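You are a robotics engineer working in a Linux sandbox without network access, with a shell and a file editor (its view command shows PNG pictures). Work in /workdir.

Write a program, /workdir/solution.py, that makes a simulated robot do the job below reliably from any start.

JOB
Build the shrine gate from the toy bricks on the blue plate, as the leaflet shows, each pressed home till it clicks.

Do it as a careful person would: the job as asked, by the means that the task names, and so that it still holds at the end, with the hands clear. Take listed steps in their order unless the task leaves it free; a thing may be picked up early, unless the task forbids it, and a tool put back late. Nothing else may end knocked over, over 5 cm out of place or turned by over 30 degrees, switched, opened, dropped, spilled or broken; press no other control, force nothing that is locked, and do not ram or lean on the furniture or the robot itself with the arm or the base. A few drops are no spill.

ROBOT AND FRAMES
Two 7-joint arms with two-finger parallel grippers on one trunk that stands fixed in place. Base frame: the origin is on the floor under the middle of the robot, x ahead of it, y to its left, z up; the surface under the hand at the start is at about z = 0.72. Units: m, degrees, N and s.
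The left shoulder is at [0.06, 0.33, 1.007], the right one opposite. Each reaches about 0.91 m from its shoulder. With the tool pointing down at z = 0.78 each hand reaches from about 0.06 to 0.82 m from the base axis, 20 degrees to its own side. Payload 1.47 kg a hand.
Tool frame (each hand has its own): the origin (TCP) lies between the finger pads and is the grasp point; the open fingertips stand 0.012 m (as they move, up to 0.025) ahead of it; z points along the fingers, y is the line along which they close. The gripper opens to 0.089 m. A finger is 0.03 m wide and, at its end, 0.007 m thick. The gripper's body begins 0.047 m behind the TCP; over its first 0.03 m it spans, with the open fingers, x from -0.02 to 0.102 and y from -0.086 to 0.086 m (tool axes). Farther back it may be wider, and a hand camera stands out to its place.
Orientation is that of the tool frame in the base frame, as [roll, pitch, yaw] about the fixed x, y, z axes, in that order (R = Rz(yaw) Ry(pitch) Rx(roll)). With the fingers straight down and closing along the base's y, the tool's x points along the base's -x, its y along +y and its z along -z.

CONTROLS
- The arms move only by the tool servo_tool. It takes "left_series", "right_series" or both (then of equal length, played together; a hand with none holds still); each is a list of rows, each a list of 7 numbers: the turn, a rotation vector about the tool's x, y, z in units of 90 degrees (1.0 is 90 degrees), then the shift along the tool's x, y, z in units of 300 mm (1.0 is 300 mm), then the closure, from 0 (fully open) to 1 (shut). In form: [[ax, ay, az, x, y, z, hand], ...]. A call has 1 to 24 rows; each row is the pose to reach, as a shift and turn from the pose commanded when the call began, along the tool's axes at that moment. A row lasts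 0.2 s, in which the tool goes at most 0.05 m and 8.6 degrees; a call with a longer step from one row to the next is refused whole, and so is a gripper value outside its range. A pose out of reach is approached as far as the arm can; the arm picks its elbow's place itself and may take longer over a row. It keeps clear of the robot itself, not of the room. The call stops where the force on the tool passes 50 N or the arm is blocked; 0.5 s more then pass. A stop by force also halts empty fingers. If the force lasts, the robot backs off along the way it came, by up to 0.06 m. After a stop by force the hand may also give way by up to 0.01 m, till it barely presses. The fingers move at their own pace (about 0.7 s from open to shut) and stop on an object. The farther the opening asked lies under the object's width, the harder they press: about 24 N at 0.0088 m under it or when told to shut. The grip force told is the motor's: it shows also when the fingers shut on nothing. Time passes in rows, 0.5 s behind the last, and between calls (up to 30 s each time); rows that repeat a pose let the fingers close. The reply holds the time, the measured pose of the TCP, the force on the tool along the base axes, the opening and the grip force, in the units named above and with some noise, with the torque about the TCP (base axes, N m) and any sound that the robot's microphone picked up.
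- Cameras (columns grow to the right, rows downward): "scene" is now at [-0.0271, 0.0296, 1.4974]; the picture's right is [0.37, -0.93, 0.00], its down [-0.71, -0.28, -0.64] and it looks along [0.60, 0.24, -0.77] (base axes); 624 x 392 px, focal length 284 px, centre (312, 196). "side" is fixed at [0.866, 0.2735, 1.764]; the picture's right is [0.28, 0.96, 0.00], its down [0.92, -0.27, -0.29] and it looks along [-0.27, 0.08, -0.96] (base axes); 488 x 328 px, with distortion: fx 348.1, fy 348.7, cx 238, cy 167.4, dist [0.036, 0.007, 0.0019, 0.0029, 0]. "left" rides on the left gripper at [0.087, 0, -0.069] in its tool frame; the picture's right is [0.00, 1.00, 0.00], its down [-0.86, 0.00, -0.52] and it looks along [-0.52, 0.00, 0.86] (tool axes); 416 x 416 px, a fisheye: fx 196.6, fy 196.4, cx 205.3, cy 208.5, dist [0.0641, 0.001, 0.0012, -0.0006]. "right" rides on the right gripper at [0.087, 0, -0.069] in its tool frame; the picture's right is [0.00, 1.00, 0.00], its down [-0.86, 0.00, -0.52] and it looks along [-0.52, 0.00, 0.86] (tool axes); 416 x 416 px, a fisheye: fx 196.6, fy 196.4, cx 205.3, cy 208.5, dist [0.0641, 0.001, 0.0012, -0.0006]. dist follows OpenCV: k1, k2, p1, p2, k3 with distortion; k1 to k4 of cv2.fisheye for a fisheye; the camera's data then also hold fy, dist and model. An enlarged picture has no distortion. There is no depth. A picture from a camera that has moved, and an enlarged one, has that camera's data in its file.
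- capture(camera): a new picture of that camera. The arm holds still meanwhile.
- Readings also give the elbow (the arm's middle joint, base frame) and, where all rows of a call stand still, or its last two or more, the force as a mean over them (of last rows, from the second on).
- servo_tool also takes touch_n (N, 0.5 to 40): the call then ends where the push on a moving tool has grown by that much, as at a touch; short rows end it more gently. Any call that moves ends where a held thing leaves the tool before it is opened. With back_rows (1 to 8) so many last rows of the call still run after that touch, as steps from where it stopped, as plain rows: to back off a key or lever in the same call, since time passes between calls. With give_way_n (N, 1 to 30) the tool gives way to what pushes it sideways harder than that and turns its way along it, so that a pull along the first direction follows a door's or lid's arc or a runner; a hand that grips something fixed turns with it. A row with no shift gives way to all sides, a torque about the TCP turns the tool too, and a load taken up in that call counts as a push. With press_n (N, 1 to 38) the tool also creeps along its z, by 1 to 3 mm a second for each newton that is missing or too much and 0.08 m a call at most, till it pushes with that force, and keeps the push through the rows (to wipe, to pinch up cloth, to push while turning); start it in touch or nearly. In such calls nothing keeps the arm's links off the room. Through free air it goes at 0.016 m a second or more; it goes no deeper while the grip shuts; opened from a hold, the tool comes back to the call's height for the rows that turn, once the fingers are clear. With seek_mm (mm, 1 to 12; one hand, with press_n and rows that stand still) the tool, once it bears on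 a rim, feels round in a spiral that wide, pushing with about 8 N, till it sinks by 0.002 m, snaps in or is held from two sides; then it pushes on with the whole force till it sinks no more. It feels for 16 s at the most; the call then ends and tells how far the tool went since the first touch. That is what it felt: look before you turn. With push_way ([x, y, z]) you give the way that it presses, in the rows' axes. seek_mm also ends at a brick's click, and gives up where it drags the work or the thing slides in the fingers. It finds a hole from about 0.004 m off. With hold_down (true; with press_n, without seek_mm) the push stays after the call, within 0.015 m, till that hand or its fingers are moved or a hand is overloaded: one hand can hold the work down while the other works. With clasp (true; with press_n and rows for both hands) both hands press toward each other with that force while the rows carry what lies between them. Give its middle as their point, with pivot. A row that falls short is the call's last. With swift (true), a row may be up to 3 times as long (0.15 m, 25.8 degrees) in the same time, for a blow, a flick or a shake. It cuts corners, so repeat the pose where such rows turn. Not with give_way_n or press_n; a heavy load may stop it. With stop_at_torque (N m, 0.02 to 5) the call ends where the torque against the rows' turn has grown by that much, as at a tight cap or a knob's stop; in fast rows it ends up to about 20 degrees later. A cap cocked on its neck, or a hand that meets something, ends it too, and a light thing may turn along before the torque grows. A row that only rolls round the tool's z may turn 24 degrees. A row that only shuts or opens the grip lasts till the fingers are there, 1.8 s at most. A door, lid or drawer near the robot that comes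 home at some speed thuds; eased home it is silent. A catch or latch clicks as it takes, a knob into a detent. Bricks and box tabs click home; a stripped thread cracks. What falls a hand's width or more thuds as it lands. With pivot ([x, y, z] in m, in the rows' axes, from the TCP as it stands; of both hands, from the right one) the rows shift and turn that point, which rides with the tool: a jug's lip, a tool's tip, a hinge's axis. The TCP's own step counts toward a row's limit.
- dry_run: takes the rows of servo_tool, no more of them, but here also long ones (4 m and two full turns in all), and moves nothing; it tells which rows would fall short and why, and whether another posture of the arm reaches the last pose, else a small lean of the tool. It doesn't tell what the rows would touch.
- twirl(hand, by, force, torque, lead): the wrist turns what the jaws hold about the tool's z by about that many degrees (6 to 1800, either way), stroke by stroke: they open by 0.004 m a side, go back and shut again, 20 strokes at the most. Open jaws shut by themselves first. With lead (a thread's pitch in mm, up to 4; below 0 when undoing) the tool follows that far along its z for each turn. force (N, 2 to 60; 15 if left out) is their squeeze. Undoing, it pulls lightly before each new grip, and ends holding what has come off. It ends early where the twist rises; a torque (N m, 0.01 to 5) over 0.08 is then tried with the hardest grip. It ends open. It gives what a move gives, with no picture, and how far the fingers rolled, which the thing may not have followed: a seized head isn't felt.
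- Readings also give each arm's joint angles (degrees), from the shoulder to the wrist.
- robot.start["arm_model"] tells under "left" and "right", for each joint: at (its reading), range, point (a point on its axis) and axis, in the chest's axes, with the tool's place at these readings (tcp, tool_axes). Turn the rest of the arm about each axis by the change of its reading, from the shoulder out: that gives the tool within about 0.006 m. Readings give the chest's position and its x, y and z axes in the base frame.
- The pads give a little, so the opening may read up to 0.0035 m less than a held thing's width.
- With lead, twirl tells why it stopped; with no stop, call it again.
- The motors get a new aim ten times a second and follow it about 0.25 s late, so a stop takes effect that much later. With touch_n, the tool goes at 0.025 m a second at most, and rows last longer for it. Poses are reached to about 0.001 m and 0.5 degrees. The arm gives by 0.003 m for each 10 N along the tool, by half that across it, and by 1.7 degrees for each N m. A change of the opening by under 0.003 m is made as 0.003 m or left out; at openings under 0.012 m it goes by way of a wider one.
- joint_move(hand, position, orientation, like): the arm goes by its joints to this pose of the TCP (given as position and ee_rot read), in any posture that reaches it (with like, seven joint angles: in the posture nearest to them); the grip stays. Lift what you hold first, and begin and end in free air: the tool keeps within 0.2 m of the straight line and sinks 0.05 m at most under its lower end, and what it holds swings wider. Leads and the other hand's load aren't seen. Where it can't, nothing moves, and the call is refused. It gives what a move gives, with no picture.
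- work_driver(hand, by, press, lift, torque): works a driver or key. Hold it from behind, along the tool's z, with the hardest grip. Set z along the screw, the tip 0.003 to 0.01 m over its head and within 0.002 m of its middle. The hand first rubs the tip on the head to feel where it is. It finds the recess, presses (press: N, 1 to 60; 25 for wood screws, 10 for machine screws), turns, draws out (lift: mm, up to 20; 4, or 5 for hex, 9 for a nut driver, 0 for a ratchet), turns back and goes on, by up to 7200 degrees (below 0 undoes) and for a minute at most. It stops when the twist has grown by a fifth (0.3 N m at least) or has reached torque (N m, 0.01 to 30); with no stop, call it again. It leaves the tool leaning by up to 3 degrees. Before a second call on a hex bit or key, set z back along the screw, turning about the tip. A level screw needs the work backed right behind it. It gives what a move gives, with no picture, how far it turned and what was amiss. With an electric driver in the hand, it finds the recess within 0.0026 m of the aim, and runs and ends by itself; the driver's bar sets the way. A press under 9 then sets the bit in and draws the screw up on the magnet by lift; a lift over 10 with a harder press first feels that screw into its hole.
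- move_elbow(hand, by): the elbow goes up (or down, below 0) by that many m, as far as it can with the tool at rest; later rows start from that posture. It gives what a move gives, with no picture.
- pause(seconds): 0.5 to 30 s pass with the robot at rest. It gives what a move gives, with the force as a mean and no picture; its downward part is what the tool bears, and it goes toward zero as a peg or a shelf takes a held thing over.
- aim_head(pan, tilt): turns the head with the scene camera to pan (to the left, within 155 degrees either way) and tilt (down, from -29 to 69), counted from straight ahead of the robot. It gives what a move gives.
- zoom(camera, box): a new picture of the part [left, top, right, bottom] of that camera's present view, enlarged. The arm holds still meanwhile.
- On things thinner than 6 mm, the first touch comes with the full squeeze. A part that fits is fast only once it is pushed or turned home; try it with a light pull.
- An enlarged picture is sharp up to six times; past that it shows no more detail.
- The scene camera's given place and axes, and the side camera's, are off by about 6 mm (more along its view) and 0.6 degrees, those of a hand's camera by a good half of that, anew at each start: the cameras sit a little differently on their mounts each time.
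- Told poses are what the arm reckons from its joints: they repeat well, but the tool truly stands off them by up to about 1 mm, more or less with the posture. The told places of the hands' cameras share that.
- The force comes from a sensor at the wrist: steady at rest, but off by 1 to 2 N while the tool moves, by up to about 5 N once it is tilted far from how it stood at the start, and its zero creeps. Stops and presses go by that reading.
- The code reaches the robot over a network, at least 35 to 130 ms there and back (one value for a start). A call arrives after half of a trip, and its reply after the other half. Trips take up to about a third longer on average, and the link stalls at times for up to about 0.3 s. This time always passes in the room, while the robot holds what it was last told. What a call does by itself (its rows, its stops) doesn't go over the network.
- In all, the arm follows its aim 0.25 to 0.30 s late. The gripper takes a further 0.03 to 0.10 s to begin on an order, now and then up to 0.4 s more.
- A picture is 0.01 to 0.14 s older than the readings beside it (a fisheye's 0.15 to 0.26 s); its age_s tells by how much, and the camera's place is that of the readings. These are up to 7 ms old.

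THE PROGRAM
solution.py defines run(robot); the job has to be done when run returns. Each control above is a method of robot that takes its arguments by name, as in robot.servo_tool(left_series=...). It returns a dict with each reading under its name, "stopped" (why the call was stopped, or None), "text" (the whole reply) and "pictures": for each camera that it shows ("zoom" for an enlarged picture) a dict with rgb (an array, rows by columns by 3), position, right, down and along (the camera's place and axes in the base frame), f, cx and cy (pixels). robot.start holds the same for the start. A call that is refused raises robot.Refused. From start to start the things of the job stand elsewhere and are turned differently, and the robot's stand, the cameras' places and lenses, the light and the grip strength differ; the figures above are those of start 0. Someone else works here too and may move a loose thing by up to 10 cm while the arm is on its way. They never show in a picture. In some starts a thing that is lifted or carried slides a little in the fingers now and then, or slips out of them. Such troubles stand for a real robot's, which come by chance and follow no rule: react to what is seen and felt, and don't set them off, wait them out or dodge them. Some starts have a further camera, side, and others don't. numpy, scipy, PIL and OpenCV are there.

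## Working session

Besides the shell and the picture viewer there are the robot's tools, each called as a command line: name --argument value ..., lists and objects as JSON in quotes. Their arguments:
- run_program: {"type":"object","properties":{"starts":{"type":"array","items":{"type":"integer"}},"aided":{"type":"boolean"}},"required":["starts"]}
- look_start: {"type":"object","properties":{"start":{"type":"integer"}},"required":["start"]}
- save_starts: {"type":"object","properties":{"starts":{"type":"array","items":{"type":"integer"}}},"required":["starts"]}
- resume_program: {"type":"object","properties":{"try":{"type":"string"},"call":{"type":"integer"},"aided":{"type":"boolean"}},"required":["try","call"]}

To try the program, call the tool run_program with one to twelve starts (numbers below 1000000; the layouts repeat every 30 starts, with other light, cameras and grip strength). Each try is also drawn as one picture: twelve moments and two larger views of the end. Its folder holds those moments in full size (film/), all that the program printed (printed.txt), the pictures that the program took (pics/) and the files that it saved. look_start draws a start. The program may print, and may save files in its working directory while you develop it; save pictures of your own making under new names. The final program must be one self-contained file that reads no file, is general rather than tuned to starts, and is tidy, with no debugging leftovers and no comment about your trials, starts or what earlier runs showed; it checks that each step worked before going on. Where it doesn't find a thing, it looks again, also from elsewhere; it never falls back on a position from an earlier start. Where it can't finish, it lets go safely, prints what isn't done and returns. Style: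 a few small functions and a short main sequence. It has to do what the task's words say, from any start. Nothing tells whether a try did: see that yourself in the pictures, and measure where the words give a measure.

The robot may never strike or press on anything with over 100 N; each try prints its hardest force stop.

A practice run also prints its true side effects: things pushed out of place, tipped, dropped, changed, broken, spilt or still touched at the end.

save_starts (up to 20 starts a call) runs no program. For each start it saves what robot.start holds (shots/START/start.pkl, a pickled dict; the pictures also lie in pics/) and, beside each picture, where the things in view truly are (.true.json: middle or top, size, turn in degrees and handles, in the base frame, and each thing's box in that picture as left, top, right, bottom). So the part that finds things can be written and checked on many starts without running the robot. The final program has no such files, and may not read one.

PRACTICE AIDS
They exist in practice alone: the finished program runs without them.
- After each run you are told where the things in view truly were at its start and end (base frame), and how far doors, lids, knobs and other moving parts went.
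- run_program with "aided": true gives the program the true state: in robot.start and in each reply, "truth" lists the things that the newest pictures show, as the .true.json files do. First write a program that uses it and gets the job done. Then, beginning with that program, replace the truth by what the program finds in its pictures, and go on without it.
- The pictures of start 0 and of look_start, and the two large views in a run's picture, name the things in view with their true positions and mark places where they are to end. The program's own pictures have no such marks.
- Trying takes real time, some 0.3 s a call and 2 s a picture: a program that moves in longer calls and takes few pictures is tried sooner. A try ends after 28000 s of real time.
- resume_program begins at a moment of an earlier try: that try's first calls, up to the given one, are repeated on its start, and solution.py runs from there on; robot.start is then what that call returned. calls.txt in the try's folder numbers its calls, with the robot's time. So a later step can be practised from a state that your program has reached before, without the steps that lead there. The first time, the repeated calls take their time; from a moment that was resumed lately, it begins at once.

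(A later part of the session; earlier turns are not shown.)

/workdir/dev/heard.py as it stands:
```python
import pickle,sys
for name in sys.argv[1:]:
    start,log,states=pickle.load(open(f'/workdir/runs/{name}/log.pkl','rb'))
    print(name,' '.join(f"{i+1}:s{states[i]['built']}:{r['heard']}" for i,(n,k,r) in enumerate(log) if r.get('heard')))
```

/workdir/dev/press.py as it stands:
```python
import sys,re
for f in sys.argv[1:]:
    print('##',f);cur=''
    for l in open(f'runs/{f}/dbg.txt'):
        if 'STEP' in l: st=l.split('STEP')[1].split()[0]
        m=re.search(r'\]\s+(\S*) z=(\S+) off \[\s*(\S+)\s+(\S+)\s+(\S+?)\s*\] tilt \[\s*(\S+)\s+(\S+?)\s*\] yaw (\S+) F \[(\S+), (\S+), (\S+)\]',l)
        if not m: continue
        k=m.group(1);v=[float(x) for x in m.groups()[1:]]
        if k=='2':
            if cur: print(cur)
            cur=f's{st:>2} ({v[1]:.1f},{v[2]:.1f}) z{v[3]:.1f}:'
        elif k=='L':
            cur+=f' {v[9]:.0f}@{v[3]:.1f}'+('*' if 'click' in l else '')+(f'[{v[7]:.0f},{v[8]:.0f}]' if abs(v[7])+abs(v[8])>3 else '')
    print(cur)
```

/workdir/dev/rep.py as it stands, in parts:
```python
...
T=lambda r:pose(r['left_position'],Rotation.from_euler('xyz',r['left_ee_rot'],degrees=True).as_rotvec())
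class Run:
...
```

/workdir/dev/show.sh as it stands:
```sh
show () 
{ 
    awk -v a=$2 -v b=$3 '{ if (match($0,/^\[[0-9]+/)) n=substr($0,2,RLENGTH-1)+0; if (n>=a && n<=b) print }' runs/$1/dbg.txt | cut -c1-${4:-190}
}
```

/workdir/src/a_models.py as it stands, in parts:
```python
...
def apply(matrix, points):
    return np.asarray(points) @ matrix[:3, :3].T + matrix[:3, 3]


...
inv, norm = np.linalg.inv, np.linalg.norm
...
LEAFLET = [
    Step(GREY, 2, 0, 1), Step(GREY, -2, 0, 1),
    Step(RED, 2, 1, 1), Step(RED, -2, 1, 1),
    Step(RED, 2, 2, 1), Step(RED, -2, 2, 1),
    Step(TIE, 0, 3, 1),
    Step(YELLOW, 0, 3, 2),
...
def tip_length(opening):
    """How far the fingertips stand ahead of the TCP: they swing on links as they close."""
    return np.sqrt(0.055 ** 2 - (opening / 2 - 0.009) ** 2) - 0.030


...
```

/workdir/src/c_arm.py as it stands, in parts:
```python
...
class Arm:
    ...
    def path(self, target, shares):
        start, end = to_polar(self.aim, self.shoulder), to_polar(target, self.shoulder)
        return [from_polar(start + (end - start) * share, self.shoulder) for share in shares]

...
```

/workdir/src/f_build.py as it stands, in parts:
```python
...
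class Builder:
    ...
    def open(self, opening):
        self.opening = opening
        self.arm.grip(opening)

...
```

```bash
cd /workdir; python3 dev/press.py 024_start10 024_start11 024_start13 | cut -c1-120; for s in 10 11 13; do grep feel_height runs/024_start$s/dbg.txt | awk '{printf "%s ",$5}'; echo; done; python3 dev/heard.py 024_start13
```

```text
## 024_start10
 5@4.0
s 0 (0.3,-0.4) z3.5: 4@3.2 8@1.8 14@-0.0* 0@-0.0 4@4.2
s 1 (-0.3,-0.3) z4.2: 5@4.0 10@4.0 17@3.3 17@-1.5* 0@-1.2 4@3.5
s 2 (-0.3,-0.2) z4.4: 3@3.2 8@1.3 14@-0.1* 1@-0.0 5@3.7
s 3 (-0.2,0.1) z3.6: 5@3.4 10@2.7 14@-0.2* 0@-0.2 5@4.0
s 4 (0.5,0.7) z3.3: 5@3.0 10@2.7 12@-0.1*[2,1] 0@0.0 5@3.4
s 5 (-0.1,0.7) z3.4: 4@3.2 9@2.7 12@-0.0* 0@-0.0 5@4.0
s 6 (-0.1,-0.2) z3.5: 5@3.3 10@3.1 17@2.8 17@0.2 19@-4.9* 0@-4.9 5@3.8
s 7 (0.2,-0.4) z3.3: 4@3.1 10@2.7 12@0.0* 0@0.0 5@3.5
s 8 (-0.3,0.0) z3.2: 5@3.0 10@2.7 12@-0.1* 0@0.0 5@3.6
s 9 (-0.2,0.2) z3.9: 4@3.5 9@2.8 12@-0.2* 0@-0.1 4@3.4
s10 (0.1,-0.2) z3.9: 5@3.8 10@3.6 15@3.4 22@3.3[-2,-1] 25@2.0 26@-1.9 0@-1.9 5@4.1
s11 (0.6,-0.3) z3.3: 4@3.2 10@3.0 15@2.8 22@2.5[-2,1] 22@-0.8* -0@-0.7 5@3.9
s12 (-0.6,-0.4) z3.4: 5@3.0 10@2.5 12@0.2* 1@0.3 5@4.2
s13 (0.1,0.2) z3.2: 5@2.9 9@2.3 12@-0.1 22@-0.3 27@-0.5 31@-1.3 0@-1.0
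## 024_start11
 5@4.1
s 0 (0.3,-0.4) z3.5: 4@3.3 9@2.6 11@0.2* 0@0.2 5@3.8
s 1 (-0.6,-0.4) z3.9: 5@4.0 9@4.0 16@4.0 0@3.9
s 1 (0.3,0.2) z3.5: 4@3.3 10@3.0 11@0.2* 0@0.3 5@3.5
s 2 (-0.1,-0.2) z3.5: 4@3.3 9@2.7 12@0.0* 0@0.0 5@3.2
s 3 (-0.3,0.1) z3.5: 4@3.4 10@3.0 11@0.1* 0@0.1 5@3.8
s 4 (0.3,-0.7) z3.3: 4@3.2 8@2.8 11@-0.1* 0@-0.1 5@4.2
s 5 (-0.1,0.1) z3.0: 5@2.8 9@2.5 11@-0.1* 0@-0.1 6@3.7
s 6 (-0.3,-0.3) z3.6: 5@3.4 9@3.3 14@3.1 21@2.6 20@-0.3* 1@-0.0 5@3.7
s 7 (-0.1,0.1) z3.7: 5@3.5 10@2.9[-3,-1] 12@0.1* 0@0.1 5@3.4
s 8 (0.0,-0.1) z3.6: 5@3.4 9@2.9 11@-0.0* 1@0.1 5@3.6
s 9 (-0.1,-0.1) z3.2: 5@3.1 9@2.8 10@0.1* 0@0.2 5@4.2
s10 (0.4,-0.0) z4.0: 4@3.3 9@3.2 14@3.1 20@2.9 25@2.8 30@2.7[-4,0] 0@2.8 5@4.1
s11 (-0.1,-0.3) z3.3: 5@3.2 9@3.0 15@2.8 20@2.7 21@-0.1* 0@0.0 4@3.5
s12 (-0.2,0.2) z3.6: 5@3.4 9@2.7 11@0.4 20@0.2[-2,-1] 24@-0.1* 0@0.2 5@4.6
s13 (0.3,-0.1) z2.7: 5@2.3 9@1.9 13@-0.2 21@-0.3 24@-1.2* 1@-1.1
## 024_start13
 5@4.1
s 0 (-0.3,-0.0) z3.3: 5@3.2 9@2.2 12@0.1* 0@0.3 5@3.2
s 1 (0.2,0.1) z3.2: 5@3.1 11@2.7 11@0.2* -0@0.2 5@3.8
s 2 (-0.2,-0.2) z3.3: 5@3.1 8@0.9 14@0.2* 1@0.3 5@3.8
s 3 (-0.1,0.4) z3.1: 4@2.9 10@2.6 12@0.0* 1@0.0 5@4.0
s 4 (0.4,-0.1) z3.3: 5@3.1 10@3.0 12@-0.2* 1@-0.1 5@3.5
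s 5 (-0.1,-0.4) z3.4: 6@3.2 10@3.0 10@0.0* 0@0.0 5@3.8
s 6 (0.1,-0.4) z3.6: 5@3.4 10@3.2 15@3.1 19@2.5 23@-0.1* 1@0.2 5@4.2
s 7 (0.6,-0.5) z3.3: 5@3.1 9@2.8 11@-0.1* 0@0.2 5@3.2
s 8 (0.0,-0.2) z3.5: 5@3.3 10@3.0 12@-0.4* 1@-0.3 6@3.4
s 9 (-0.4,-0.0) z3.7: 6@3.5 10@3.2 12@0.0* 1@0.2 5@4.0
s10 (0.2,-0.0) z3.7: 5@3.5 10@3.3 15@3.2 21@3.1 26@3.0 30@1.7 0@1.7 5@4.1
s11 (0.3,-0.8) z3.3: 6@3.2 10@2.9 14@2.8 21@2.7 22@-0.6* 1@-0.6 5@3.9
s12 (0.3,-0.2) z3.3: 5@3.0 10@2.2 12@-0.2[2,1] 21@-0.4* 1@-0.2 6@4.0
s13 (-0.0,0.3) z4.0: 4@3.0 10@2.6 12@-0.1* 1@-0.1
-0.25 0.04 -0.73 -0.47 -0.24 -0.76 -0.17 -0.38 -0.74 -0.61 -0.79 -0.09 -0.33 -0.02 
-0.07 -0.40 -0.65 -0.98 -0.39 -0.04 -0.52 -0.54 -0.79 -0.62 -0.03 -0.13 -0.72 0.42 
-0.10 -1.04 -0.43 -0.45 -0.23 -0.66 -0.36 0.05 -0.96 -0.78 -0.19 -0.13 -0.29 -0.23 
024_start13 43:s0:click 68:s1:click 93:s2:click 117:s3:click 145:s4:click 170:s5:click 211:s6:click 239:s7:click 265:s8:click 293:s9:click 425:s11:click, click 454:s12:click 497:s13:click
```

```bash
cd /workdir; . dev/show.sh; show 024_start13 325 402 170 | grep -v "^\S* \S*      z" | cut -c1-170
```

```text
[328 519s]     2 z=0.8602  F [0.0, 0.6, 0.9] w 0.0  the force on the tool 
[329 520s]     L z=0.8602  F [0.0, 0.0, 5.2] w 0.0  
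[330 521s]     L z=0.8601  F [0.5, 0.7, 9.4] w 0.0  
[331 522s]     L z=0.8600  F [-0.5, 0.1, 15.6] w 0.0  
[332 523s]     L z=0.8598  F [-0.6, 0.6, 20.0] w 0.0  
[333 524s]     L z=0.8597  F [-0.1, 0.4, 24.9] w 0.0  
[334 525s]     L z=0.8596  F [-0.2, 0.8, 29.7] w 0.0  
[335 526s]     L z=0.8572  F [0.2, 0.4, 33.2] w 0.0  
[336 527s]     L z=0.8572  F [-2.2, 1.1, 41.4] w 0.0  
[337 528s]     L z=0.8574  F [0.4, 0.5, 0.4] w 0.0  
[340 535s]     2 z=0.8577  F [0.0, 0.7, 0.4] w 0.0  the force on the tool 
[341 536s]     L z=0.8576  F [1.3, 0.7, 5.2] w 0.0  
[342 537s]     L z=0.8576  F [-1.0, 0.7, 10.1] w 0.0  
[343 538s]     L z=0.8575  F [-0.7, 0.8, 16.2] w 0.0  
[344 539s]     L z=0.8575  F [-1.4, 1.2, 20.7] w 0.0  
[345 540s]     L z=0.8574  F [-2.4, 0.8, 25.9] w 0.0  
[346 541s]     L z=0.8573  F [-1.1, 0.6, 30.1] w 0.0  
[347 542s]     L z=0.8573  F [-2.8, 0.9, 36.4] w 0.0  
[348 543s]     L z=0.8572  F [-3.8, 0.3, 41.5] w 0.0  
[349 544s]     L z=0.8576  F [0.0, 0.4, 2.3] w 0.0  
[352 551s]     2 z=0.8577  F [0.1, 0.6, 0.7] w 0.0  the force on the tool 
[353 552s]     L z=0.8577  F [-0.5, 0.9, 5.6] w 0.0  
[354 553s]     L z=0.8576  F [1.0, 0.8, 9.6] w 0.0  
[355 554s]     L z=0.8575  F [-0.9, 1.0, 16.1] w 0.0  
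[356 555s]     L z=0.8575  F [-1.5, 1.3, 21.1] w 0.0  
[357 556s]     L z=0.8574  F [-0.7, 1.1, 25.4] w 0.0  
[358 557s]     L z=0.8573  F [-1.8, 1.3, 30.7] w 0.0  
[359 558s]     L z=0.8573  F [-2.3, 2.0, 36.6] w 0.0  
[360 559s]     L z=0.8572  F [-3.2, 1.1, 41.5] w 0.0  
[361 560s]     L z=0.8576  F [0.1, 0.8, 2.4] w 0.0  
[364 567s]     2 z=0.8577  F [0.2, 0.5, 0.6] w 0.0  the force on the tool 
[365 568s]     L z=0.8577  F [0.9, -0.1, 4.9] w 0.0  
[366 569s]     L z=0.8576  F [-0.7, 0.6, 10.2] w 0.0  
[367 570s]     L z=0.8575  F [0.1, 0.5, 15.9] w 0.0  
[368 571s]     L z=0.8574  F [-1.3, 1.2, 21.0] w 0.0  
[369 572s]     L z=0.8574  F [-1.9, 0.6, 25.6] w 0.0  
[370 573s]     L z=0.8573  F [-1.3, 0.5, 30.0] w 0.0  
[371 574s]     L z=0.8573  F [-2.9, 0.8, 36.7] w 0.0  
[372 575s]     L z=0.8572  F [-3.7, 0.5, 41.6] w 0.0  
[373 576s]     L z=0.8577  F [-0.7, 0.6, 2.6] w 0.0  
[376 583s]     2 z=0.8574  F [0.4, 0.7, 0.5] w 0.0  the force on the tool 
[377 584s]     L z=0.8574  F [1.3, 1.4, 4.8] w 0.0  
[378 585s]     L z=0.8573  F [1.3, 1.1, 9.3] w 0.0  
[379 586s]     L z=0.8573  F [-0.8, 1.1, 15.9] w 0.0  
[380 587s]     L z=0.8572  F [-1.2, 0.6, 20.8] w 0.0  
[381 588s]     L z=0.8572  F [0.1, 1.4, 24.9] w 0.0  
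[382 589s]     L z=0.8571  F [-1.8, 1.7, 30.4] w 0.0  
[383 590s]     L z=0.8570  F [-1.3, 1.4, 36.1] w 0.0  
[384 591s]     L z=0.8570  F [-2.8, 1.6, 41.1] w 0.0  
[385 592s]     L z=0.8573  F [0.0, 0.7, 0.7] w 0.0  
[388 599s]     2 z=0.8572  F [0.0, 0.8, 0.2] w 0.0  the force on the tool 
[389 600s]     L z=0.8572  F [-0.7, 0.9, 5.4] w 0.0  
[390 601s]     L z=0.8571  F [1.0, 1.1, 9.5] w 0.0  
[391 602s]     L z=0.8571  F [-0.9, 1.4, 16.0] w 0.0  
[392 603s]     L z=0.8570  F [-1.3, 1.0, 21.0] w 0.0  
[393 604s]     L z=0.8570  F [-0.6, 1.6, 25.5] w 0.0  
[394 605s]     L z=0.8569  F [-0.7, 0.9, 30.0] w 0.0  
[395 606s]     L z=0.8569  F [-3.0, 1.4, 36.7] w 0.0  
[396 607s]     L z=0.8568  F [-1.9, 1.2, 41.1] w 0.0  
[397 608s]     L z=0.8572  F [0.4, 0.8, 0.6] w 0.0  
tamp 10 398 True clicks False False
[398 609s] tamp True [] cpu 0.7
[398 609s] ==== STEP 11 black 2x4 brick
[398 609s] PICK black2x4brick(0.531,0.279,85) polar [474.22  -6.14 750.67 -89.31   0.     0.  ] open 0.042
```

```bash
cd /workdir; cat > dev/tamps.py <<'E'
from rep import *
import glob,os
for d in sorted(sum([glob.glob('/workdir/runs/'+a) for a in sys.argv[1:]],[])):
    R=Run(os.path.basename(d));line='';last=None
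    for i,(n,k,r) in enumerate(R.log):
        st=R.states[i]
        if n!='servo_tool' or not st or st['base'] is None or st['built']>13: continue
        step=LEAFLET[st['built']];seat=st['base']@step.seat
        if st['held'] is None and r['left_gripper_width']<.002 and st['closure']>.99:
            p=apply(inv(seat),T(r)[:3,3])-(0,0,step.kind.size[2]+tip_length(0))
            if abs(p[2])>.008 or abs(p[1])>.01: continue
            if k.get('touch_n')==2: line+=f"\n   s{st['built']} x{p[0]*1e3:.0f} y{p[1]*1e3:.1f}:"
            if r['left_force'][2]>28 or r.get('heard') or k.get('touch_n'): line+=f" {r['left_force'][2]:.0f}@{p[2]*1e3:.1f}{r.get('heard') or ''}"
    print(os.path.basename(d),line)
E
python3 dev/tamps.py '020_*' '024_*' '023_*' | cut -c1-120
```

```text
020_start1 
   s10 x-32 y-0.3: 0@2.7 30@0.8 36@0.7 41@0.6
   s10 x32 y-0.5: 0@4.2 30@0.2 35@0.1 40@0.0
   s10 x0 y0.1: 0@0.7 29@0.0pop 36@0.0 41@0.0
020_start5 
   s10 x-31 y-0.0: 0@1.8 32@0.2 39@0.2
   s10 x32 y-0.6: 0@2.0 32@0.2 38@0.1
   s10 x-0 y-0.0: 1@0.5 26@0.3click
023_start2 
023_start3 
   s10 x-0 y-0.2: 1@3.4 31@3.1 3@0.3click
023_start8 
023_start9 
   s3 x-0 y0.4: 1@3.7 33@3.5 39@3.4
   s3 x-1 y0.1: 1@3.6 33@3.3 39@3.3
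   s3 x-0 y-0.0: 1@3.8 33@3.4 40@3.4
   s3 x-0 y0.3: 1@3.7 33@3.4 40@3.3
   s3 x-0 y-0.4: 0@3.7 32@3.3 39@3.3
   s3 x-0 y0.4: 1@3.8 33@3.6 40@3.5
   s7 x-1 y-0.8: 1@2.7 12@-0.6click
024_start10 
   s10 x0 y0.1: 0@0.3 32@-0.7click
   s13 x-8 y0.1: 0@0.0 10@-0.5click
024_start11 
   s10 x-0 y-0.5: 1@2.4 29@2.0 32@-0.9click
024_start13 
   s10 x-0 y-0.2: 1@2.9 30@2.3 33@-0.1 41@-0.1
   s10 x-32 y-0.5: 0@0.4 30@0.0 36@0.0 42@-0.1
   s10 x32 y-0.3: 1@0.4 31@0.0 37@0.0 42@-0.1
   s10 x-32 y-0.1: 1@0.4 30@0.0 37@0.0 42@-0.1
   s10 x32 y-0.7: 0@0.1 30@-0.2 36@-0.3 41@-0.3
   s10 x0 y0.1: 0@-0.1 30@-0.4 37@-0.4 41@-0.5
```

```bash
cd /workdir; python3 dev/heard.py 018_start0 018_start1 018_start4 018_start7 019_start1 019_start2 019_start3 019_start4 019_start5 019_start6 020_start1 020_start5 024_start10 024_start11 024_start13 2>&1 | python3 -c "
import sys,re
for l in sys.stdin:
    n=l.split()[0];ev=re.findall(r'(\d+):(s\d+):([a-z, ]+?)(?= \d+:|$)',l.strip())
    print(n,'clicks',l.count('click'),'pops',l.count('pop'),'|',' '.join(f'{s}:{t}' for c,s,t in ev if int(s[1:])>=9 or t!='click'))
"; python3 - <<'E'
import pickle
s,log,st=pickle.load(open('/workdir/runs/024_start13/log.pkl','rb'))
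print(log[424][2]['text'][-400:]); print(log[424][2]['heard'])
t=[r['truth'] for n,k,r in log if r.get('truth') and r.get('pictures')][-1]
print([x for x in t if 'eight brick' in x['name']])
E
```

```text
018_start0 clicks 16 pops 2 | s9:click s10:click s11:click s12:click s12:pop s13:click s13:click s13:pop s14:click
018_start1 clicks 7 pops 1 | s6:pop
018_start4 clicks 8 pops 0 | 
018_start7 clicks 14 pops 0 | s9:click s10:click s11:click s12:click s13:click
019_start1 clicks 0 pops 0 | 
019_start2 clicks 0 pops 0 | 
019_start3 clicks 0 pops 0 | 
019_start4 clicks 0 pops 0 | 
019_start5 clicks 0 pops 0 | 
019_start6 clicks 0 pops 0 | 
020_start1 clicks 14 pops 1 | s9:click s10:pop s11:click, click s12:click s13:click
020_start5 clicks 14 pops 0 | s9:click s10:click s11:click s12:click s13:click
024_start10 clicks 14 pops 0 | s9:click s10:click s11:click s12:click s13:click
024_start11 clicks 14 pops 0 | s9:click s10:click s11:click s12:click s13:click
024_start13 clicks 14 pops 0 | s9:click s11:click, click s12:click s13:click
5, 0.03, -0.01]
right_gripper_width: 0.0888
right_grip_force: 0.1
right_joint angles: [11.5, 6.0, -18.9, 91.6, 2.1, 82.8, -132.1]
right_elbow: [0.142, -0.3311, 1.293]
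left joints allow a turn about the tool's z of: [120.0, -290.0]
chest position: [-0.0004, -0.0001, 1.0069]
chest axes: [[1.0, 0.0, 0.0005], [0.0, 1.0, 0.0003], [-0.0005, -0.0003, 1.0]]
head pan, tilt: [24.7, 50.2]
heard: click, click
click, click
[{'name': 'red two-by-eight brick', 'centre': [0.666, 0.381, 0.821], 'size': [0.128, 0.032, 0.023], 'yaw': 100.0, 'tilt': 0, 'foot_top_z': [0.81, 0.833]}]
```

run_program --starts '[104,105,106,107,108,109,110,111,112,114]' --aided true

```text
start 104: the program ran to its end; ended at 865 s after 546 calls; force stops 0; side effects: none; picture: runs/025_start104/film.png
truly, at the start (base frame, m): blue base plate middle [0.69, 0.359, 0.725], turned 71.0 degrees; grey two-by-two brick middle [0.62, 0.563, 0.732], turned -115.0 degrees; grey two-by-two brick middle [0.65, -0.015, 0.732], turned -95.0 degrees; red two-by-two brick middle [0.544, 0.42, 0.732], turned -97.0 degrees; red two-by-two brick middle [0.584, 0.63, 0.732], turned -51.0 degrees; red two-by-two brick middle [0.577, 0.357, 0.732], turned -57.0 degrees; red two-by-two brick middle [0.526, 0.16, 0.732], turned -75.0 degrees; red two-by-eight building plate middle [0.433, 0.161, 0.725], turned -93.0 degrees; yellow two-by-two brick middle [0.478, 0.491, 0.732], turned -75.0 degrees; red two-by-two brick middle [0.793, 0.408, 0.732], turned -95.0 degrees; red two-by-two brick middle [0.696, 0.48, 0.732], turned 70.0 degrees; red two-by-eight brick middle [0.678, 0.125, 0.732], turned 96.0 degrees; black two-by-four brick middle [0.51, 0.28, 0.732], turned -113.0 degrees; black two-by-three sloped brick middle [0.601, 0.096, 0.732], turned -95.0 degrees; black two-by-three sloped brick middle [0.744, 0.586, 0.732], turned 91.0 degrees; leaflet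 middle [0.311, 0.514, 0.853], turned 88.0 degrees
truly, at the end (base frame, m): blue base plate middle [0.691, 0.358, 0.725], turned 70.0 degrees; grey two-by-two brick middle [0.702, 0.388, 0.738], turned -110.0 degrees; grey two-by-two brick middle [0.68, 0.328, 0.738], turned -20.0 degrees; red two-by-two brick middle [0.702, 0.388, 0.777], turned -20.0 degrees; red two-by-two brick middle [0.702, 0.388, 0.802], turned -20.0 degrees; red two-by-two brick middle [0.702, 0.388, 0.757], turned -20.0 degrees; red two-by-two brick middle [0.68, 0.328, 0.777], turned -20.0 degrees; red two-by-eight building plate middle [0.691, 0.358, 0.789], turned -110.0 degrees; yellow two-by-two brick middle [0.691, 0.358, 0.802], turned -20.0 degrees; red two-by-two brick middle [0.68, 0.328, 0.802], turned 160.0 degrees; red two-by-two brick middle [0.68, 0.328, 0.757], turned -20.0 degrees; red two-by-eight brick middle [0.691, 0.358, 0.821], turned 70.0 degrees; black two-by-four brick middle [0.691, 0.358, 0.841], turned -110.0 degrees; black two-by-three sloped brick middle [0.71, 0.41, 0.841], turned 70.0 degrees; black two-by-three sloped brick middle [0.672, 0.305, 0.841], turned -110.0 degrees; leaflet middle [0.311, 0.514, 0.853], turned 88.0 degrees
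miss 5 169
miss 7 233
miss 7 242
miss 7 251
tamp 10 373 True clicks False True
miss 11 399
miss 11 408
miss 11 417
miss 11 426
miss 11 435
miss 12 474
miss 12 483
miss 12 492
The shrine gate is built.

start 105: the program ran to its end; ended at 1887 s after 781 calls; force stops 1, the hardest at 50 N; side effects: none; picture: runs/025_start105/film.png
truly, at the start (base frame, m): blue base plate middle [0.625, 0.357, 0.725], turned 83.0 degrees; grey two-by-two brick middle [0.618, 0.565, 0.732], turned -108.0 degrees; grey two-by-two brick middle [0.492, 0.139, 0.732], turned -75.0 degrees; red two-by-two brick middle [0.729, 0.624, 0.732], turned -118.0 degrees; red two-by-two brick middle [0.534, 0.311, 0.732], turned -72.0 degrees; red two-by-two brick middle [0.501, 0.226, 0.732], turned -120.0 degrees; red two-by-eight building plate middle [0.563, 0.035, 0.725], turned -91.0 degrees; yellow two-by-two brick middle [0.555, 0.581, 0.732], turned -108.0 degrees; red two-by-two brick middle [0.702, 0.433, 0.732], turned -109.0 degrees; red two-by-two brick middle [0.681, 0.519, 0.732], turned 126.0 degrees; red two-by-eight brick middle [0.814, 0.114, 0.732], turned 83.0 degrees; black two-by-four brick middle [0.673, 0.204, 0.732], turned -97.0 degrees; black two-by-three sloped brick middle [0.717, 0.099, 0.732], turned -58.0 degrees; black two-by-three sloped brick middle [0.748, 0.509, 0.732], turned 61.0 degrees; leaflet middle [0.37, 0.546, 0.866], turned 158.0 degrees; toy box middle [0.29, -0.062, 0.809], turned 90.0 degrees
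truly, at the end (base frame, m): blue base plate middle [0.621, 0.355, 0.725], turned 84.0 degrees; grey two-by-two brick middle [0.618, 0.323, 0.738], turned 173.0 degrees; grey two-by-two brick middle [0.625, 0.387, 0.738], turned -6.0 degrees; red two-by-two brick middle [0.625, 0.387, 0.777], turned 174.0 degrees; red two-by-two brick middle [0.618, 0.323, 0.802], turned 84.0 degrees; red two-by-two brick middle [0.625, 0.387, 0.757], turned -6.0 degrees; red two-by-two brick middle [0.625, 0.387, 0.802], turned -6.0 degrees; red two-by-eight building plate middle [0.621, 0.355, 0.789], turned -96.0 degrees; yellow two-by-two brick middle [0.621, 0.355, 0.802], turned -97.0 degrees; red two-by-two brick middle [0.618, 0.323, 0.757], turned 174.0 degrees; red two-by-two brick middle [0.618, 0.323, 0.776], turned 174.0 degrees; red two-by-eight brick middle [0.621, 0.355, 0.821], turned 84.0 degrees; black two-by-four brick middle [0.621, 0.355, 0.841], turned -96.0 degrees; black two-by-three sloped brick middle [0.628, 0.411, 0.841], turned 84.0 degrees; black two-by-three sloped brick middle [0.615, 0.299, 0.84], turned -96.0 degrees; toy mallet middle [0.25, -0.264, 0.859], turned 90.0 degrees
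fallen 32 yellow2x2brick(0.562,0.597,z0.733,up[-0.92 -0.38  0.07]) 41
fallen 41 black2x4brick(0.673,0.205,83) 73
fallen 50 grey2x2brick(0.598,0.529,z0.766,up[-0.57  0.82  0.08]) 42
Setback: the grey 2x2 brick is not where it was seen.
  recover at 55 step 0
fallen 77 yellow2x2brick(0.552,0.576,z0.734,up[-0.    0.98 -0.18]) 49
Setback: the yellow 2x2 brick is not where it was seen.
  recover at 82 step 0
fallen 103 yellow2x2brick(0.552,0.578,z0.734,up[-0.01  1.   -0.02]) 47
fallen 112 black2x4brick(0.303,0.271,z0.837,up[ 0.1  -0.55  0.83]) 61
Setback: the yellow 2x2 brick is not where it was seen.
  recover at 117 step 0
fallen 137 yellow2x2brick(0.550,0.576,z0.734,up[ 0.01  0.98 -0.18]) 45
Setback: the yellow 2x2 brick is not where it was seen.
  recover at 142 step 0
fallen 163 yellow2x2brick(0.549,0.578,z0.734,up[-0.    1.   -0.02]) 47
fallen 172 black2x4brick(0.265,0.283,z0.819,up[-0.04 -0.6  -0.8 ]) 51
Setback: the yellow 2x2 brick is not where it was seen.
  recover at 177 step 0
fallen 197 yellow2x2brick(0.553,0.576,z0.734,up[ 0.01  0.98 -0.18]) 47
Setback: the yellow 2x2 brick is not where it was seen.
  recover at 202 step 0
fallen 222 yellow2x2brick(0.549,0.578,z0.734,up[ 0.    1.   -0.02]) 44
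fallen 231 black2x4brick(0.312,0.314,z0.828,up[0.63 0.07 0.77]) 53
Setback: the yellow 2x2 brick is not where it was seen.
  recover at 236 step 0
fallen 256 yellow2x2brick(0.553,0.576,z0.734,up[ 0.02  0.98 -0.18]) 45
Setback: the left arm did not get where it should.
  recover at 259 step 0
fallen 279 yellow2x2brick(0.556,0.588,-21) 58
Setback: a finger met something on the way down.
  recover at 310 step 1
Setback: the left arm did not get where it should.
  recover at 437 step 5
fallen 457 black2x4brick(0.318,0.306,z0.833,up[0.64 0.01 0.77]) 54
tamp 10 672 True clicks False True
Setback: no black 2x4 brick is in sight that can be gripped.
  recover at 672 step 11
The shrine gate is built.

start 106: the program ran to its end; ended at 818 s after 478 calls; force stops 0; side effects: none; picture: runs/025_start106/film.png
truly, at the start (base frame, m): blue base plate middle [0.642, 0.39, 0.725], turned 83.0 degrees; grey two-by-two brick middle [0.684, 0.586, 0.732], turned -94.0 degrees; grey two-by-two brick middle [0.719, -0.005, 0.732], turned -62.0 degrees; red two-by-two brick middle [0.48, 0.388, 0.732], turned -87.0 degrees; red two-by-two brick middle [0.661, 0.679, 0.732], turned -108.0 degrees; red two-by-two brick middle [0.56, 0.297, 0.732], turned -85.0 degrees; red two-by-two brick middle [0.5, 0.271, 0.732], turned -81.0 degrees; red two-by-eight building plate middle [0.535, 0.032, 0.725], turned -83.0 degrees; yellow two-by-two brick middle [0.553, 0.554, 0.732], turned -99.0 degrees; red two-by-two brick middle [0.76, 0.39, 0.732], turned -54.0 degrees; red two-by-two brick middle [0.508, 0.478, 0.732], turned 119.0 degrees; red two-by-eight brick middle [0.767, 0.199, 0.732], turned 83.0 degrees; black two-by-four brick middle [0.63,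 0.221, 0.732], turned -56.0 degrees; black two-by-three sloped brick middle [0.697, 0.063, 0.732], turned -110.0 degrees; black two-by-three sloped brick middle [0.77, 0.456, 0.732], turned 92.0 degrees; leaflet middle [0.331, 0.495, 0.853], turned 87.0 degrees
truly, at the end (base frame, m): blue base plate middle [0.638, 0.385, 0.725], turned 84.0 degrees; grey two-by-two brick middle [0.641, 0.417, 0.738], turned -6.0 degrees; grey two-by-two brick middle [0.635, 0.354, 0.738], turned -96.0 degrees; red two-by-two brick middle [0.634, 0.354, 0.802], turned 174.0 degrees; red two-by-two brick middle [0.635, 0.354, 0.777], turned -96.0 degrees; red two-by-two brick middle [0.641, 0.417, 0.757], turned -6.0 degrees; red two-by-two brick middle [0.641, 0.417, 0.777], turned -6.0 degrees; red two-by-eight building plate middle [0.638, 0.385, 0.789], turned -96.0 degrees; yellow two-by-two brick middle [0.638, 0.385, 0.802], turned 174.0 degrees; red two-by-two brick middle [0.635, 0.354, 0.757], turned -96.0 degrees; red two-by-two brick middle [0.641, 0.417, 0.802], turned 174.0 degrees; red two-by-eight brick middle [0.638, 0.385, 0.821], turned 84.0 degrees; black two-by-four brick middle [0.638, 0.385, 0.841], turned -96.0 degrees; black two-by-three sloped brick middle [0.643, 0.441, 0.841], turned 85.0 degrees; black two-by-three sloped brick middle [0.632, 0.33, 0.841], turned -96.0 degrees; leaflet middle [0.331, 0.495, 0.853], turned 87.0 degrees
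Setback: the grey 2x2 brick is not in the fingers.
  recover at 28 step 0
miss 2 125
tamp 10 380 True clicks False True
The shrine gate is built.

start 107: the program ran to its end; ended at 892 s after 410 calls; force stops 0; side effects: none; picture: runs/025_start107/film.png
truly, at the start (base frame, m): blue base plate middle [0.634, 0.365, 0.725], turned 89.0 degrees; grey two-by-two brick middle [0.723, 0.564, 0.732], turned -100.0 degrees; grey two-by-two brick middle [0.694, 0.133, 0.732], turned -86.0 degrees; red two-by-two brick middle [0.55, 0.415, 0.732], turned -81.0 degrees; red two-by-two brick middle [0.618, 0.574, 0.732], turned -87.0 degrees; red two-by-two brick middle [0.552, 0.354, 0.732], turned -77.0 degrees; red two-by-two brick middle [0.485, 0.253, 0.732], turned -112.0 degrees; red two-by-eight building plate middle [0.52, 0.082, 0.725], turned -87.0 degrees; yellow two-by-two brick middle [0.555, 0.503, 0.732], turned -91.0 degrees; red two-by-two brick middle [0.79, 0.42, 0.732], turned -89.0 degrees; red two-by-two brick middle [0.707, 0.39, 0.732], turned 61.0 degrees; red two-by-eight brick middle [0.794, 0.143, 0.732], turned 71.0 degrees; black two-by-four brick middle [0.637, 0.221, 0.732], turned -78.0 degrees; black two-by-three sloped brick middle [0.704, 0.208, 0.732], turned -89.0 degrees; black two-by-three sloped brick middle [0.806, 0.487, 0.732], turned 103.0 degrees; leaflet middle [0.41, 0.568, 0.853], turned 91.0 degrees
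truly, at the end (base frame, m): blue base plate middle [0.644, 0.36, 0.725], turned 84.0 degrees; grey two-by-two brick middle [0.647, 0.392, 0.738], turned 174.0 degrees; grey two-by-two brick middle [0.64, 0.328, 0.738], turned -6.0 degrees; red two-by-two brick middle [0.64, 0.328, 0.777], turned -6.0 degrees; red two-by-two brick middle [0.647, 0.392, 0.776], turned 174.0 degrees; red two-by-two brick middle [0.594, 0.39, 0.732], turned -99.0 degrees; red two-by-two brick middle [0.64, 0.328, 0.757], turned 174.0 degrees; red two-by-eight building plate middle [0.644, 0.36, 0.789], turned -96.0 degrees; yellow two-by-two brick middle [0.644, 0.36, 0.802], turned 174.0 degrees; red two-by-two brick middle [0.647, 0.392, 0.802], turned -6.0 degrees; red two-by-two brick middle [0.647, 0.392, 0.757], turned -6.0 degrees; red two-by-eight brick middle [0.794, 0.143, 0.732], turned 71.0 degrees; black two-by-four brick middle [0.637, 0.221, 0.732], turned -78.0 degrees; black two-by-three sloped brick middle [0.704, 0.208, 0.732], turned -89.0 degrees; black two-by-three sloped brick middle [0.806, 0.487, 0.732], turned 103.0 degrees; leaflet middle [0.41, 0.568, 0.853], turned 91.0 degrees
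miss 3 119
Setback: the red 2x2 brick is not in the fingers.
  recover at 286 step 9
Setback: the red 2x2 brick is not in the fingers.
  recover at 306 step 9
Setback: the red 2x2 brick is not in the fingers.
  recover at 326 step 9
Setback: the left arm did not get where it should.
  recover at 327 step 9
Setback: the red 2x2 brick is not in the fingers.
  recover at 347 step 9
Setback: the left arm did not get where it should.
  recover at 348 step 9
Setback: the red 2x2 brick is not in the fingers.
  recover at 368 step 9
Setback: the left arm did not get where it should.
  recover at 369 step 9
Setback: the red 2x2 brick is not in the fingers.
  recover at 389 step 9
Setback: the red 2x2 brick is not in the fingers.
Not done (gave up after 10 tries). Still to be built in: red 2x2 brick, red 2x8 brick, black 2x4 brick, black

start 108: the program ran to its end; ended at 773 s after 480 calls; force stops 0; side effects: none; picture: runs/025_start108/film.png
truly, at the start (base frame, m): blue base plate middle [0.634, 0.348, 0.725], turned 88.0 degrees; grey two-by-two brick middle [0.673, 0.574, 0.732], turned -119.0 degrees; grey two-by-two brick middle [0.576, 0.033, 0.732], turned -112.0 degrees; red two-by-two brick middle [0.565, 0.408, 0.732], turned -96.0 degrees; red two-by-two brick middle [0.57, 0.644, 0.732], turned -49.0 degrees; red two-by-two brick middle [0.548, 0.294, 0.732], turned -73.0 degrees; red two-by-two brick middle [0.5, 0.21, 0.732], turned -94.0 degrees; red two-by-eight building plate middle [0.482, 0.096, 0.725], turned -124.0 degrees; yellow two-by-two brick middle [0.539, 0.477, 0.732], turned -60.0 degrees; red two-by-two brick middle [0.746, 0.443, 0.732], turned -87.0 degrees; red two-by-two brick middle [0.631, 0.492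, 0.732], turned 97.0 degrees; red two-by-eight brick middle [0.751, 0.045, 0.732], turned 61.0 degrees; black two-by-four brick middle [0.621, 0.19, 0.732], turned -65.0 degrees; black two-by-three sloped brick middle [0.591, 0.11, 0.732], turned -72.0 degrees; black two-by-three sloped brick middle [0.796, 0.505, 0.732], turned 108.0 degrees; leaflet middle [0.334, 0.46, 0.853], turned 84.0 degrees
truly, at the end (base frame, m): blue base plate middle [0.632, 0.347, 0.725], turned 88.0 degrees; grey two-by-two brick middle [0.633, 0.379, 0.738], turned -92.0 degrees; grey two-by-two brick middle [0.631, 0.315, 0.738], turned -2.0 degrees; red two-by-two brick middle [0.633, 0.379, 0.757], turned 178.0 degrees; red two-by-two brick middle [0.63, 0.315, 0.802], turned 178.0 degrees; red two-by-two brick middle [0.631, 0.315, 0.757], turned -2.0 degrees; red two-by-two brick middle [0.633, 0.379, 0.802], turned -2.0 degrees; red two-by-eight building plate middle [0.632, 0.347, 0.789], turned -92.0 degrees; yellow two-by-two brick middle [0.632, 0.347, 0.802], turned -2.0 degrees; red two-by-two brick middle [0.631, 0.315, 0.776], turned 178.0 degrees; red two-by-two brick middle [0.633, 0.379, 0.777], turned -2.0 degrees; red two-by-eight brick middle [0.632, 0.347, 0.821], turned 88.0 degrees; black two-by-four brick middle [0.632, 0.347, 0.841], turned -92.0 degrees; black two-by-three sloped brick middle [0.634, 0.403, 0.841], turned 88.0 degrees; black two-by-three sloped brick middle [0.63, 0.291, 0.84], turned -92.0 degrees; leaflet middle [0.334, 0.46, 0.853], turned 84.0 degrees
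miss 0 45
miss 0 54
tamp 10 359 True clicks False True
miss 11 386
miss 11 395
The shrine gate is built.

start 109: the program ran to its end; ended at 1480 s after 827 calls; force stops 0; side effects: none; picture: runs/025_start109/film.png
truly, at the start (base frame, m): blue base plate middle [0.64, 0.325, 0.725], turned 92.0 degrees; grey two-by-two brick middle [0.651, 0.567, 0.732], turned -70.0 degrees; grey two-by-two brick middle [0.661, -0.014, 0.732], turned -128.0 degrees; red two-by-two brick middle [0.554, 0.409, 0.732], turned -91.0 degrees; red two-by-two brick middle [0.55, 0.618, 0.732], turned -68.0 degrees; red two-by-two brick middle [0.551, 0.36, 0.732], turned -97.0 degrees; red two-by-two brick middle [0.502, 0.197, 0.732], turned -99.0 degrees; red two-by-eight building plate middle [0.456, 0.074, 0.725], turned -92.0 degrees; yellow two-by-two brick middle [0.566, 0.476, 0.732], turned -92.0 degrees; red two-by-two brick middle [0.734, 0.413, 0.732], turned -122.0 degrees; red two-by-two brick middle [0.637, 0.494, 0.732], turned 71.0 degrees; red two-by-eight brick middle [0.752, 0.142, 0.732], turned 52.0 degrees; black two-by-four brick middle [0.554, 0.273, 0.732], turned -93.0 degrees; black two-by-three sloped brick middle [0.586, 0.093, 0.732], turned -63.0 degrees; black two-by-three sloped brick middle [0.741, 0.586, 0.732], turned 98.0 degrees; leaflet middle [0.359, 0.517, 0.853], turned 74.0 degrees
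truly, at the end (base frame, m): blue base plate middle [0.642, 0.323, 0.725], turned 93.0 degrees; grey two-by-two brick middle [0.64, 0.355, 0.738], turned -177.0 degrees; grey two-by-two brick middle [0.643, 0.291, 0.738], turned -177.0 degrees; red two-by-two brick middle [0.64, 0.355, 0.802], turned -87.0 degrees; red two-by-two brick middle [0.643, 0.291, 0.802], turned -178.0 degrees; red two-by-two brick middle [0.64, 0.355, 0.757], turned -177.0 degrees; red two-by-two brick middle [0.643, 0.291, 0.777], turned 3.0 degrees; red two-by-eight building plate middle [0.641, 0.323, 0.789], turned -87.0 degrees; yellow two-by-two brick middle [0.641, 0.323, 0.802], turned -177.0 degrees; red two-by-two brick middle [0.643, 0.291, 0.757], turned -177.0 degrees; red two-by-two brick middle [0.64, 0.355, 0.776], turned 3.0 degrees; red two-by-eight brick middle [0.641, 0.323, 0.821], turned 93.0 degrees; black two-by-four brick middle [0.641, 0.323, 0.841], turned -87.0 degrees; black two-by-three sloped brick middle [0.639, 0.379, 0.841], turned 93.0 degrees; black two-by-three sloped brick middle [0.644, 0.267, 0.841], turned -87.0 degrees; leaflet middle [0.359, 0.517, 0.853], turned 74.0 degrees
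fallen 31 red2x2brick(0.553,0.407,z0.719,up[ 0.07 -0.19  0.98]) 44
fallen 40 red2x2brick(0.551,0.360,-97) 61
fallen 49 red2x8plate(0.455,0.074,-92) 60
fallen 80 red2x8plate(0.455,0.074,-92) 56
miss 1 128
miss 1 137
miss 1 146
miss 1 155
miss 1 164
miss 3 226
miss 4 261
miss 4 270
miss 4 279
miss 7 370
miss 7 379
miss 7 388
tamp 10 516 True clicks False True
miss 11 543
miss 11 552
tamp 11 634 False clicks False False
Setback: the black 2x4 brick has not clicked home.
  recover at 634 step 11
fallen 653 black2x4brick(0.639,0.322,z0.834,up[0.   0.01 1.  ]) 56
miss 11 703
miss 11 712
tamp 11 758 True clicks False True
The shrine gate is built.

start 110: the program ran to its end; ended at 758 s after 447 calls; force stops 0; side effects: none; picture: runs/025_start110/film.png
truly, at the start (base frame, m): blue base plate middle [0.665, 0.349, 0.725], turned 75.0 degrees; grey two-by-two brick middle [0.691, 0.613, 0.732], turned -100.0 degrees; grey two-by-two brick middle [0.515, 0.006, 0.732], turned -57.0 degrees; red two-by-two brick middle [0.56, 0.436, 0.732], turned -67.0 degrees; red two-by-two brick middle [0.629, 0.631, 0.732], turned -75.0 degrees; red two-by-two brick middle [0.5, 0.364, 0.732], turned -119.0 degrees; red two-by-two brick middle [0.657, 0.225, 0.732], turned -107.0 degrees; red two-by-eight building plate middle [0.429, 0.198, 0.725], turned -82.0 degrees; yellow two-by-two brick middle [0.532, 0.543, 0.732], turned -84.0 degrees; red two-by-two brick middle [0.673, 0.477, 0.732], turned -100.0 degrees; red two-by-two brick middle [0.673, 0.542, 0.732], turned 119.0 degrees; red two-by-eight brick middle [0.695, 0.034, 0.732], turned 114.0 degrees; black two-by-four brick middle [0.509, 0.258, 0.732], turned -107.0 degrees; black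 two-by-three sloped brick middle [0.75, 0.184, 0.732], turned -66.0 degrees; black two-by-three sloped brick middle [0.811, 0.475, 0.732], turned 122.0 degrees; leaflet middle [0.327, 0.519, 0.853], turned 88.0 degrees
truly, at the end (base frame, m): blue base plate middle [0.664, 0.348, 0.725], turned 77.0 degrees; grey two-by-two brick middle [0.671, 0.379, 0.738], turned 167.0 degrees; grey two-by-two brick middle [0.656, 0.317, 0.738], turned -103.0 degrees; red two-by-two brick middle [0.671, 0.379, 0.777], turned -13.0 degrees; red two-by-two brick middle [0.656, 0.317, 0.802], turned 166.0 degrees; red two-by-two brick middle [0.671, 0.379, 0.802], turned -13.0 degrees; red two-by-two brick middle [0.671, 0.379, 0.757], turned -13.0 degrees; red two-by-eight building plate middle [0.664, 0.348, 0.789], turned -103.0 degrees; yellow two-by-two brick middle [0.663, 0.348, 0.802], turned 167.0 degrees; red two-by-two brick middle [0.656, 0.317, 0.757], turned 167.0 degrees; red two-by-two brick middle [0.656, 0.317, 0.776], turned 167.0 degrees; red two-by-eight brick middle [0.663, 0.348, 0.821], turned 77.0 degrees; black two-by-four brick middle [0.663, 0.348, 0.841], turned -103.0 degrees; black two-by-three sloped brick middle [0.676, 0.403, 0.841], turned 77.0 degrees; black two-by-three sloped brick middle [0.65, 0.293, 0.841], turned -103.0 degrees; leaflet middle [0.327, 0.519, 0.853], turned 88.0 degrees
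miss 10 321
tamp 10 346 True clicks False True
The shrine gate is built.

start 111: the program ran to its end; ended at 727 s after 463 calls; force stops 0; side effects: none; picture: runs/025_start111/film.png
truly, at the start (base frame, m): blue base plate middle [0.696, 0.339, 0.725], turned 77.0 degrees; grey two-by-two brick middle [0.653, 0.561, 0.732], turned -76.0 degrees; grey two-by-two brick middle [0.738, -0.009, 0.732], turned -60.0 degrees; red two-by-two brick middle [0.603, 0.336, 0.732], turned -86.0 degrees; red two-by-two brick middle [0.582, 0.602, 0.732], turned -97.0 degrees; red two-by-two brick middle [0.612, 0.439, 0.732], turned -91.0 degrees; red two-by-two brick middle [0.601, 0.252, 0.732], turned -66.0 degrees; red two-by-eight building plate middle [0.553, 0.035, 0.725], turned -91.0 degrees; yellow two-by-two brick middle [0.497, 0.355, 0.732], turned -80.0 degrees; red two-by-two brick middle [0.689, 0.485, 0.732], turned -59.0 degrees; red two-by-two brick middle [0.553, 0.498, 0.732], turned 119.0 degrees; red two-by-eight brick middle [0.668, 0.116, 0.732], turned 88.0 degrees; black two-by-four brick middle [0.508, 0.286, 0.732], turned -63.0 degrees; black two-by-three sloped brick middle [0.609, 0.149, 0.732], turned -82.0 degrees; black two-by-three sloped brick middle [0.805, 0.475, 0.732], turned 83.0 degrees; leaflet middle [0.308, 0.4, 0.853], turned 88.0 degrees
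truly, at the end (base frame, m): blue base plate middle [0.694, 0.338, 0.725], turned 76.0 degrees; grey two-by-two brick middle [0.702, 0.369, 0.738], turned -14.0 degrees; grey two-by-two brick middle [0.687, 0.307, 0.738], turned 76.0 degrees; red two-by-two brick middle [0.702, 0.369, 0.757], turned -14.0 degrees; red two-by-two brick middle [0.687, 0.307, 0.802], turned 166.0 degrees; red two-by-two brick middle [0.702, 0.369, 0.777], turned -14.0 degrees; red two-by-two brick middle [0.687, 0.307, 0.757], turned -14.0 degrees; red two-by-eight building plate middle [0.694, 0.338, 0.789], turned -104.0 degrees; yellow two-by-two brick middle [0.694, 0.338, 0.802], turned -104.0 degrees; red two-by-two brick middle [0.687, 0.307, 0.777], turned -13.0 degrees; red two-by-two brick middle [0.702, 0.369, 0.802], turned 166.0 degrees; red two-by-eight brick middle [0.694, 0.338, 0.821], turned 76.0 degrees; black two-by-four brick middle [0.694, 0.338, 0.841], turned -104.0 degrees; black two-by-three sloped brick middle [0.708, 0.392, 0.841], turned 76.0 degrees; black two-by-three sloped brick middle [0.681, 0.283, 0.841], turned -104.0 degrees; toy mallet middle [0.25, -0.264, 0.859], turned 90.0 degrees
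miss 4 160
miss 10 328
tamp 10 353 True clicks False True
miss 11 380
The shrine gate is built.

start 112: the program ran to its end; ended at 713 s after 444 calls; force stops 0; side effects: none; picture: runs/025_start112/film.png
truly, at the start (base frame, m): blue base plate middle [0.676, 0.339, 0.725], turned 71.0 degrees; grey two-by-two brick middle [0.596, 0.578, 0.732], turned -94.0 degrees; grey two-by-two brick middle [0.695, 0.042, 0.732], turned -79.0 degrees; red two-by-two brick middle [0.555, 0.411, 0.732], turned -90.0 degrees; red two-by-two brick middle [0.582, 0.662, 0.732], turned -50.0 degrees; red two-by-two brick middle [0.576, 0.342, 0.732], turned -84.0 degrees; red two-by-two brick middle [0.645, 0.123, 0.732], turned -107.0 degrees; red two-by-eight building plate middle [0.481, 0.071, 0.725], turned -105.0 degrees; yellow two-by-two brick middle [0.544, 0.542, 0.732], turned -75.0 degrees; red two-by-two brick middle [0.736, 0.502, 0.732], turned -124.0 degrees; red two-by-two brick middle [0.649, 0.482, 0.732], turned 88.0 degrees; red two-by-eight brick middle [0.807, 0.135, 0.732], turned 104.0 degrees; black two-by-four brick middle [0.563, 0.264, 0.732], turned -88.0 degrees; black two-by-three sloped brick middle [0.679, 0.195, 0.732], turned -73.0 degrees; black two-by-three sloped brick middle [0.81, 0.47, 0.732], turned 51.0 degrees; leaflet middle [0.388, 0.395, 0.853], turned 92.0 degrees
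truly, at the end (base frame, m): blue base plate middle [0.674, 0.339, 0.725], turned 72.0 degrees; grey two-by-two brick middle [0.684, 0.369, 0.738], turned 162.0 degrees; grey two-by-two brick middle [0.664, 0.309, 0.738], turned -19.0 degrees; red two-by-two brick middle [0.664, 0.309, 0.757], turned -19.0 degrees; red two-by-two brick middle [0.664, 0.309, 0.802], turned 161.0 degrees; red two-by-two brick middle [0.684, 0.369, 0.757], turned -18.0 degrees; red two-by-two brick middle [0.684, 0.369, 0.802], turned -18.0 degrees; red two-by-eight building plate middle [0.674, 0.339, 0.789], turned -109.0 degrees; yellow two-by-two brick middle [0.674, 0.339, 0.802], turned -18.0 degrees; red two-by-two brick middle [0.664, 0.309, 0.777], turned -109.0 degrees; red two-by-two brick middle [0.684, 0.369, 0.777], turned 162.0 degrees; red two-by-eight brick middle [0.674, 0.339, 0.821], turned 71.0 degrees; black two-by-four brick middle [0.674, 0.339, 0.841], turned -109.0 degrees; black two-by-three sloped brick middle [0.691, 0.392, 0.841], turned 71.0 degrees; black two-by-three sloped brick middle [0.656, 0.286, 0.841], turned -109.0 degrees; leaflet middle [0.388, 0.395, 0.853], turned 92.0 degrees
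tamp 10 341 True clicks False True
The shrine gate is built.

start 114: the program ran to its end; ended at 866 s after 511 calls; force stops 0; side effects: none; picture: runs/025_start114/film.png
truly, at the start (base frame, m): blue base plate middle [0.675, 0.333, 0.725], turned 93.0 degrees; grey two-by-two brick middle [0.732, 0.575, 0.732], turned -112.0 degrees; grey two-by-two brick middle [0.741, -0.009, 0.732], turned -91.0 degrees; red two-by-two brick middle [0.6, 0.454, 0.732], turned -72.0 degrees; red two-by-two brick middle [0.714, 0.664, 0.732], turned -91.0 degrees; red two-by-two brick middle [0.555, 0.374, 0.732], turned -88.0 degrees; red two-by-two brick middle [0.55, 0.155, 0.732], turned -81.0 degrees; red two-by-eight building plate middle [0.538, 0.049, 0.725], turned -94.0 degrees; yellow two-by-two brick middle [0.612, 0.559, 0.732], turned -83.0 degrees; red two-by-two brick middle [0.78, 0.376, 0.732], turned -73.0 degrees; red two-by-two brick middle [0.733, 0.505, 0.732], turned 83.0 degrees; red two-by-eight brick middle [0.708, 0.157, 0.732], turned 86.0 degrees; black two-by-four brick middle [0.6, 0.248, 0.732], turned -86.0 degrees; black two-by-three sloped brick middle [0.609, 0.17, 0.732], turned -76.0 degrees; black two-by-three sloped brick middle [0.558, 0.583, 0.732], turned 89.0 degrees; leaflet middle [0.383, 0.37, 0.853], turned 98.0 degrees
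truly, at the end (base frame, m): blue base plate middle [0.672, 0.33, 0.725], turned 94.0 degrees; grey two-by-two brick middle [0.67, 0.362, 0.738], turned -176.0 degrees; grey two-by-two brick middle [0.674, 0.298, 0.738], turned 4.0 degrees; red two-by-two brick middle [0.674, 0.298, 0.757], turned -176.0 degrees; red two-by-two brick middle [0.674, 0.299, 0.802], turned -176.0 degrees; red two-by-two brick middle [0.67, 0.362, 0.757], turned -176.0 degrees; red two-by-two brick middle [0.674, 0.298, 0.777], turned 4.0 degrees; red two-by-eight building plate middle [0.672, 0.33, 0.789], turned -86.0 degrees; yellow two-by-two brick middle [0.672, 0.33, 0.802], turned -176.0 degrees; red two-by-two brick middle [0.67, 0.362, 0.802], turned 4.0 degrees; red two-by-two brick middle [0.67, 0.362, 0.776], turned 4.0 degrees; red two-by-eight brick middle [0.672, 0.33, 0.821], turned 94.0 degrees; black two-by-four brick middle [0.672, 0.331, 0.841], turned -86.0 degrees; black two-by-three sloped brick middle [0.669, 0.386, 0.84], turned 94.0 degrees; black two-by-three sloped brick middle [0.676, 0.275, 0.841], turned -86.0 degrees; leaflet middle [0.383, 0.37, 0.853], turned 98.0 degrees
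miss 0 58
Setback: the left arm did not get where it should.
  recover at 76 step 1
tamp 10 413 True clicks False True
The shrine gate is built.
```

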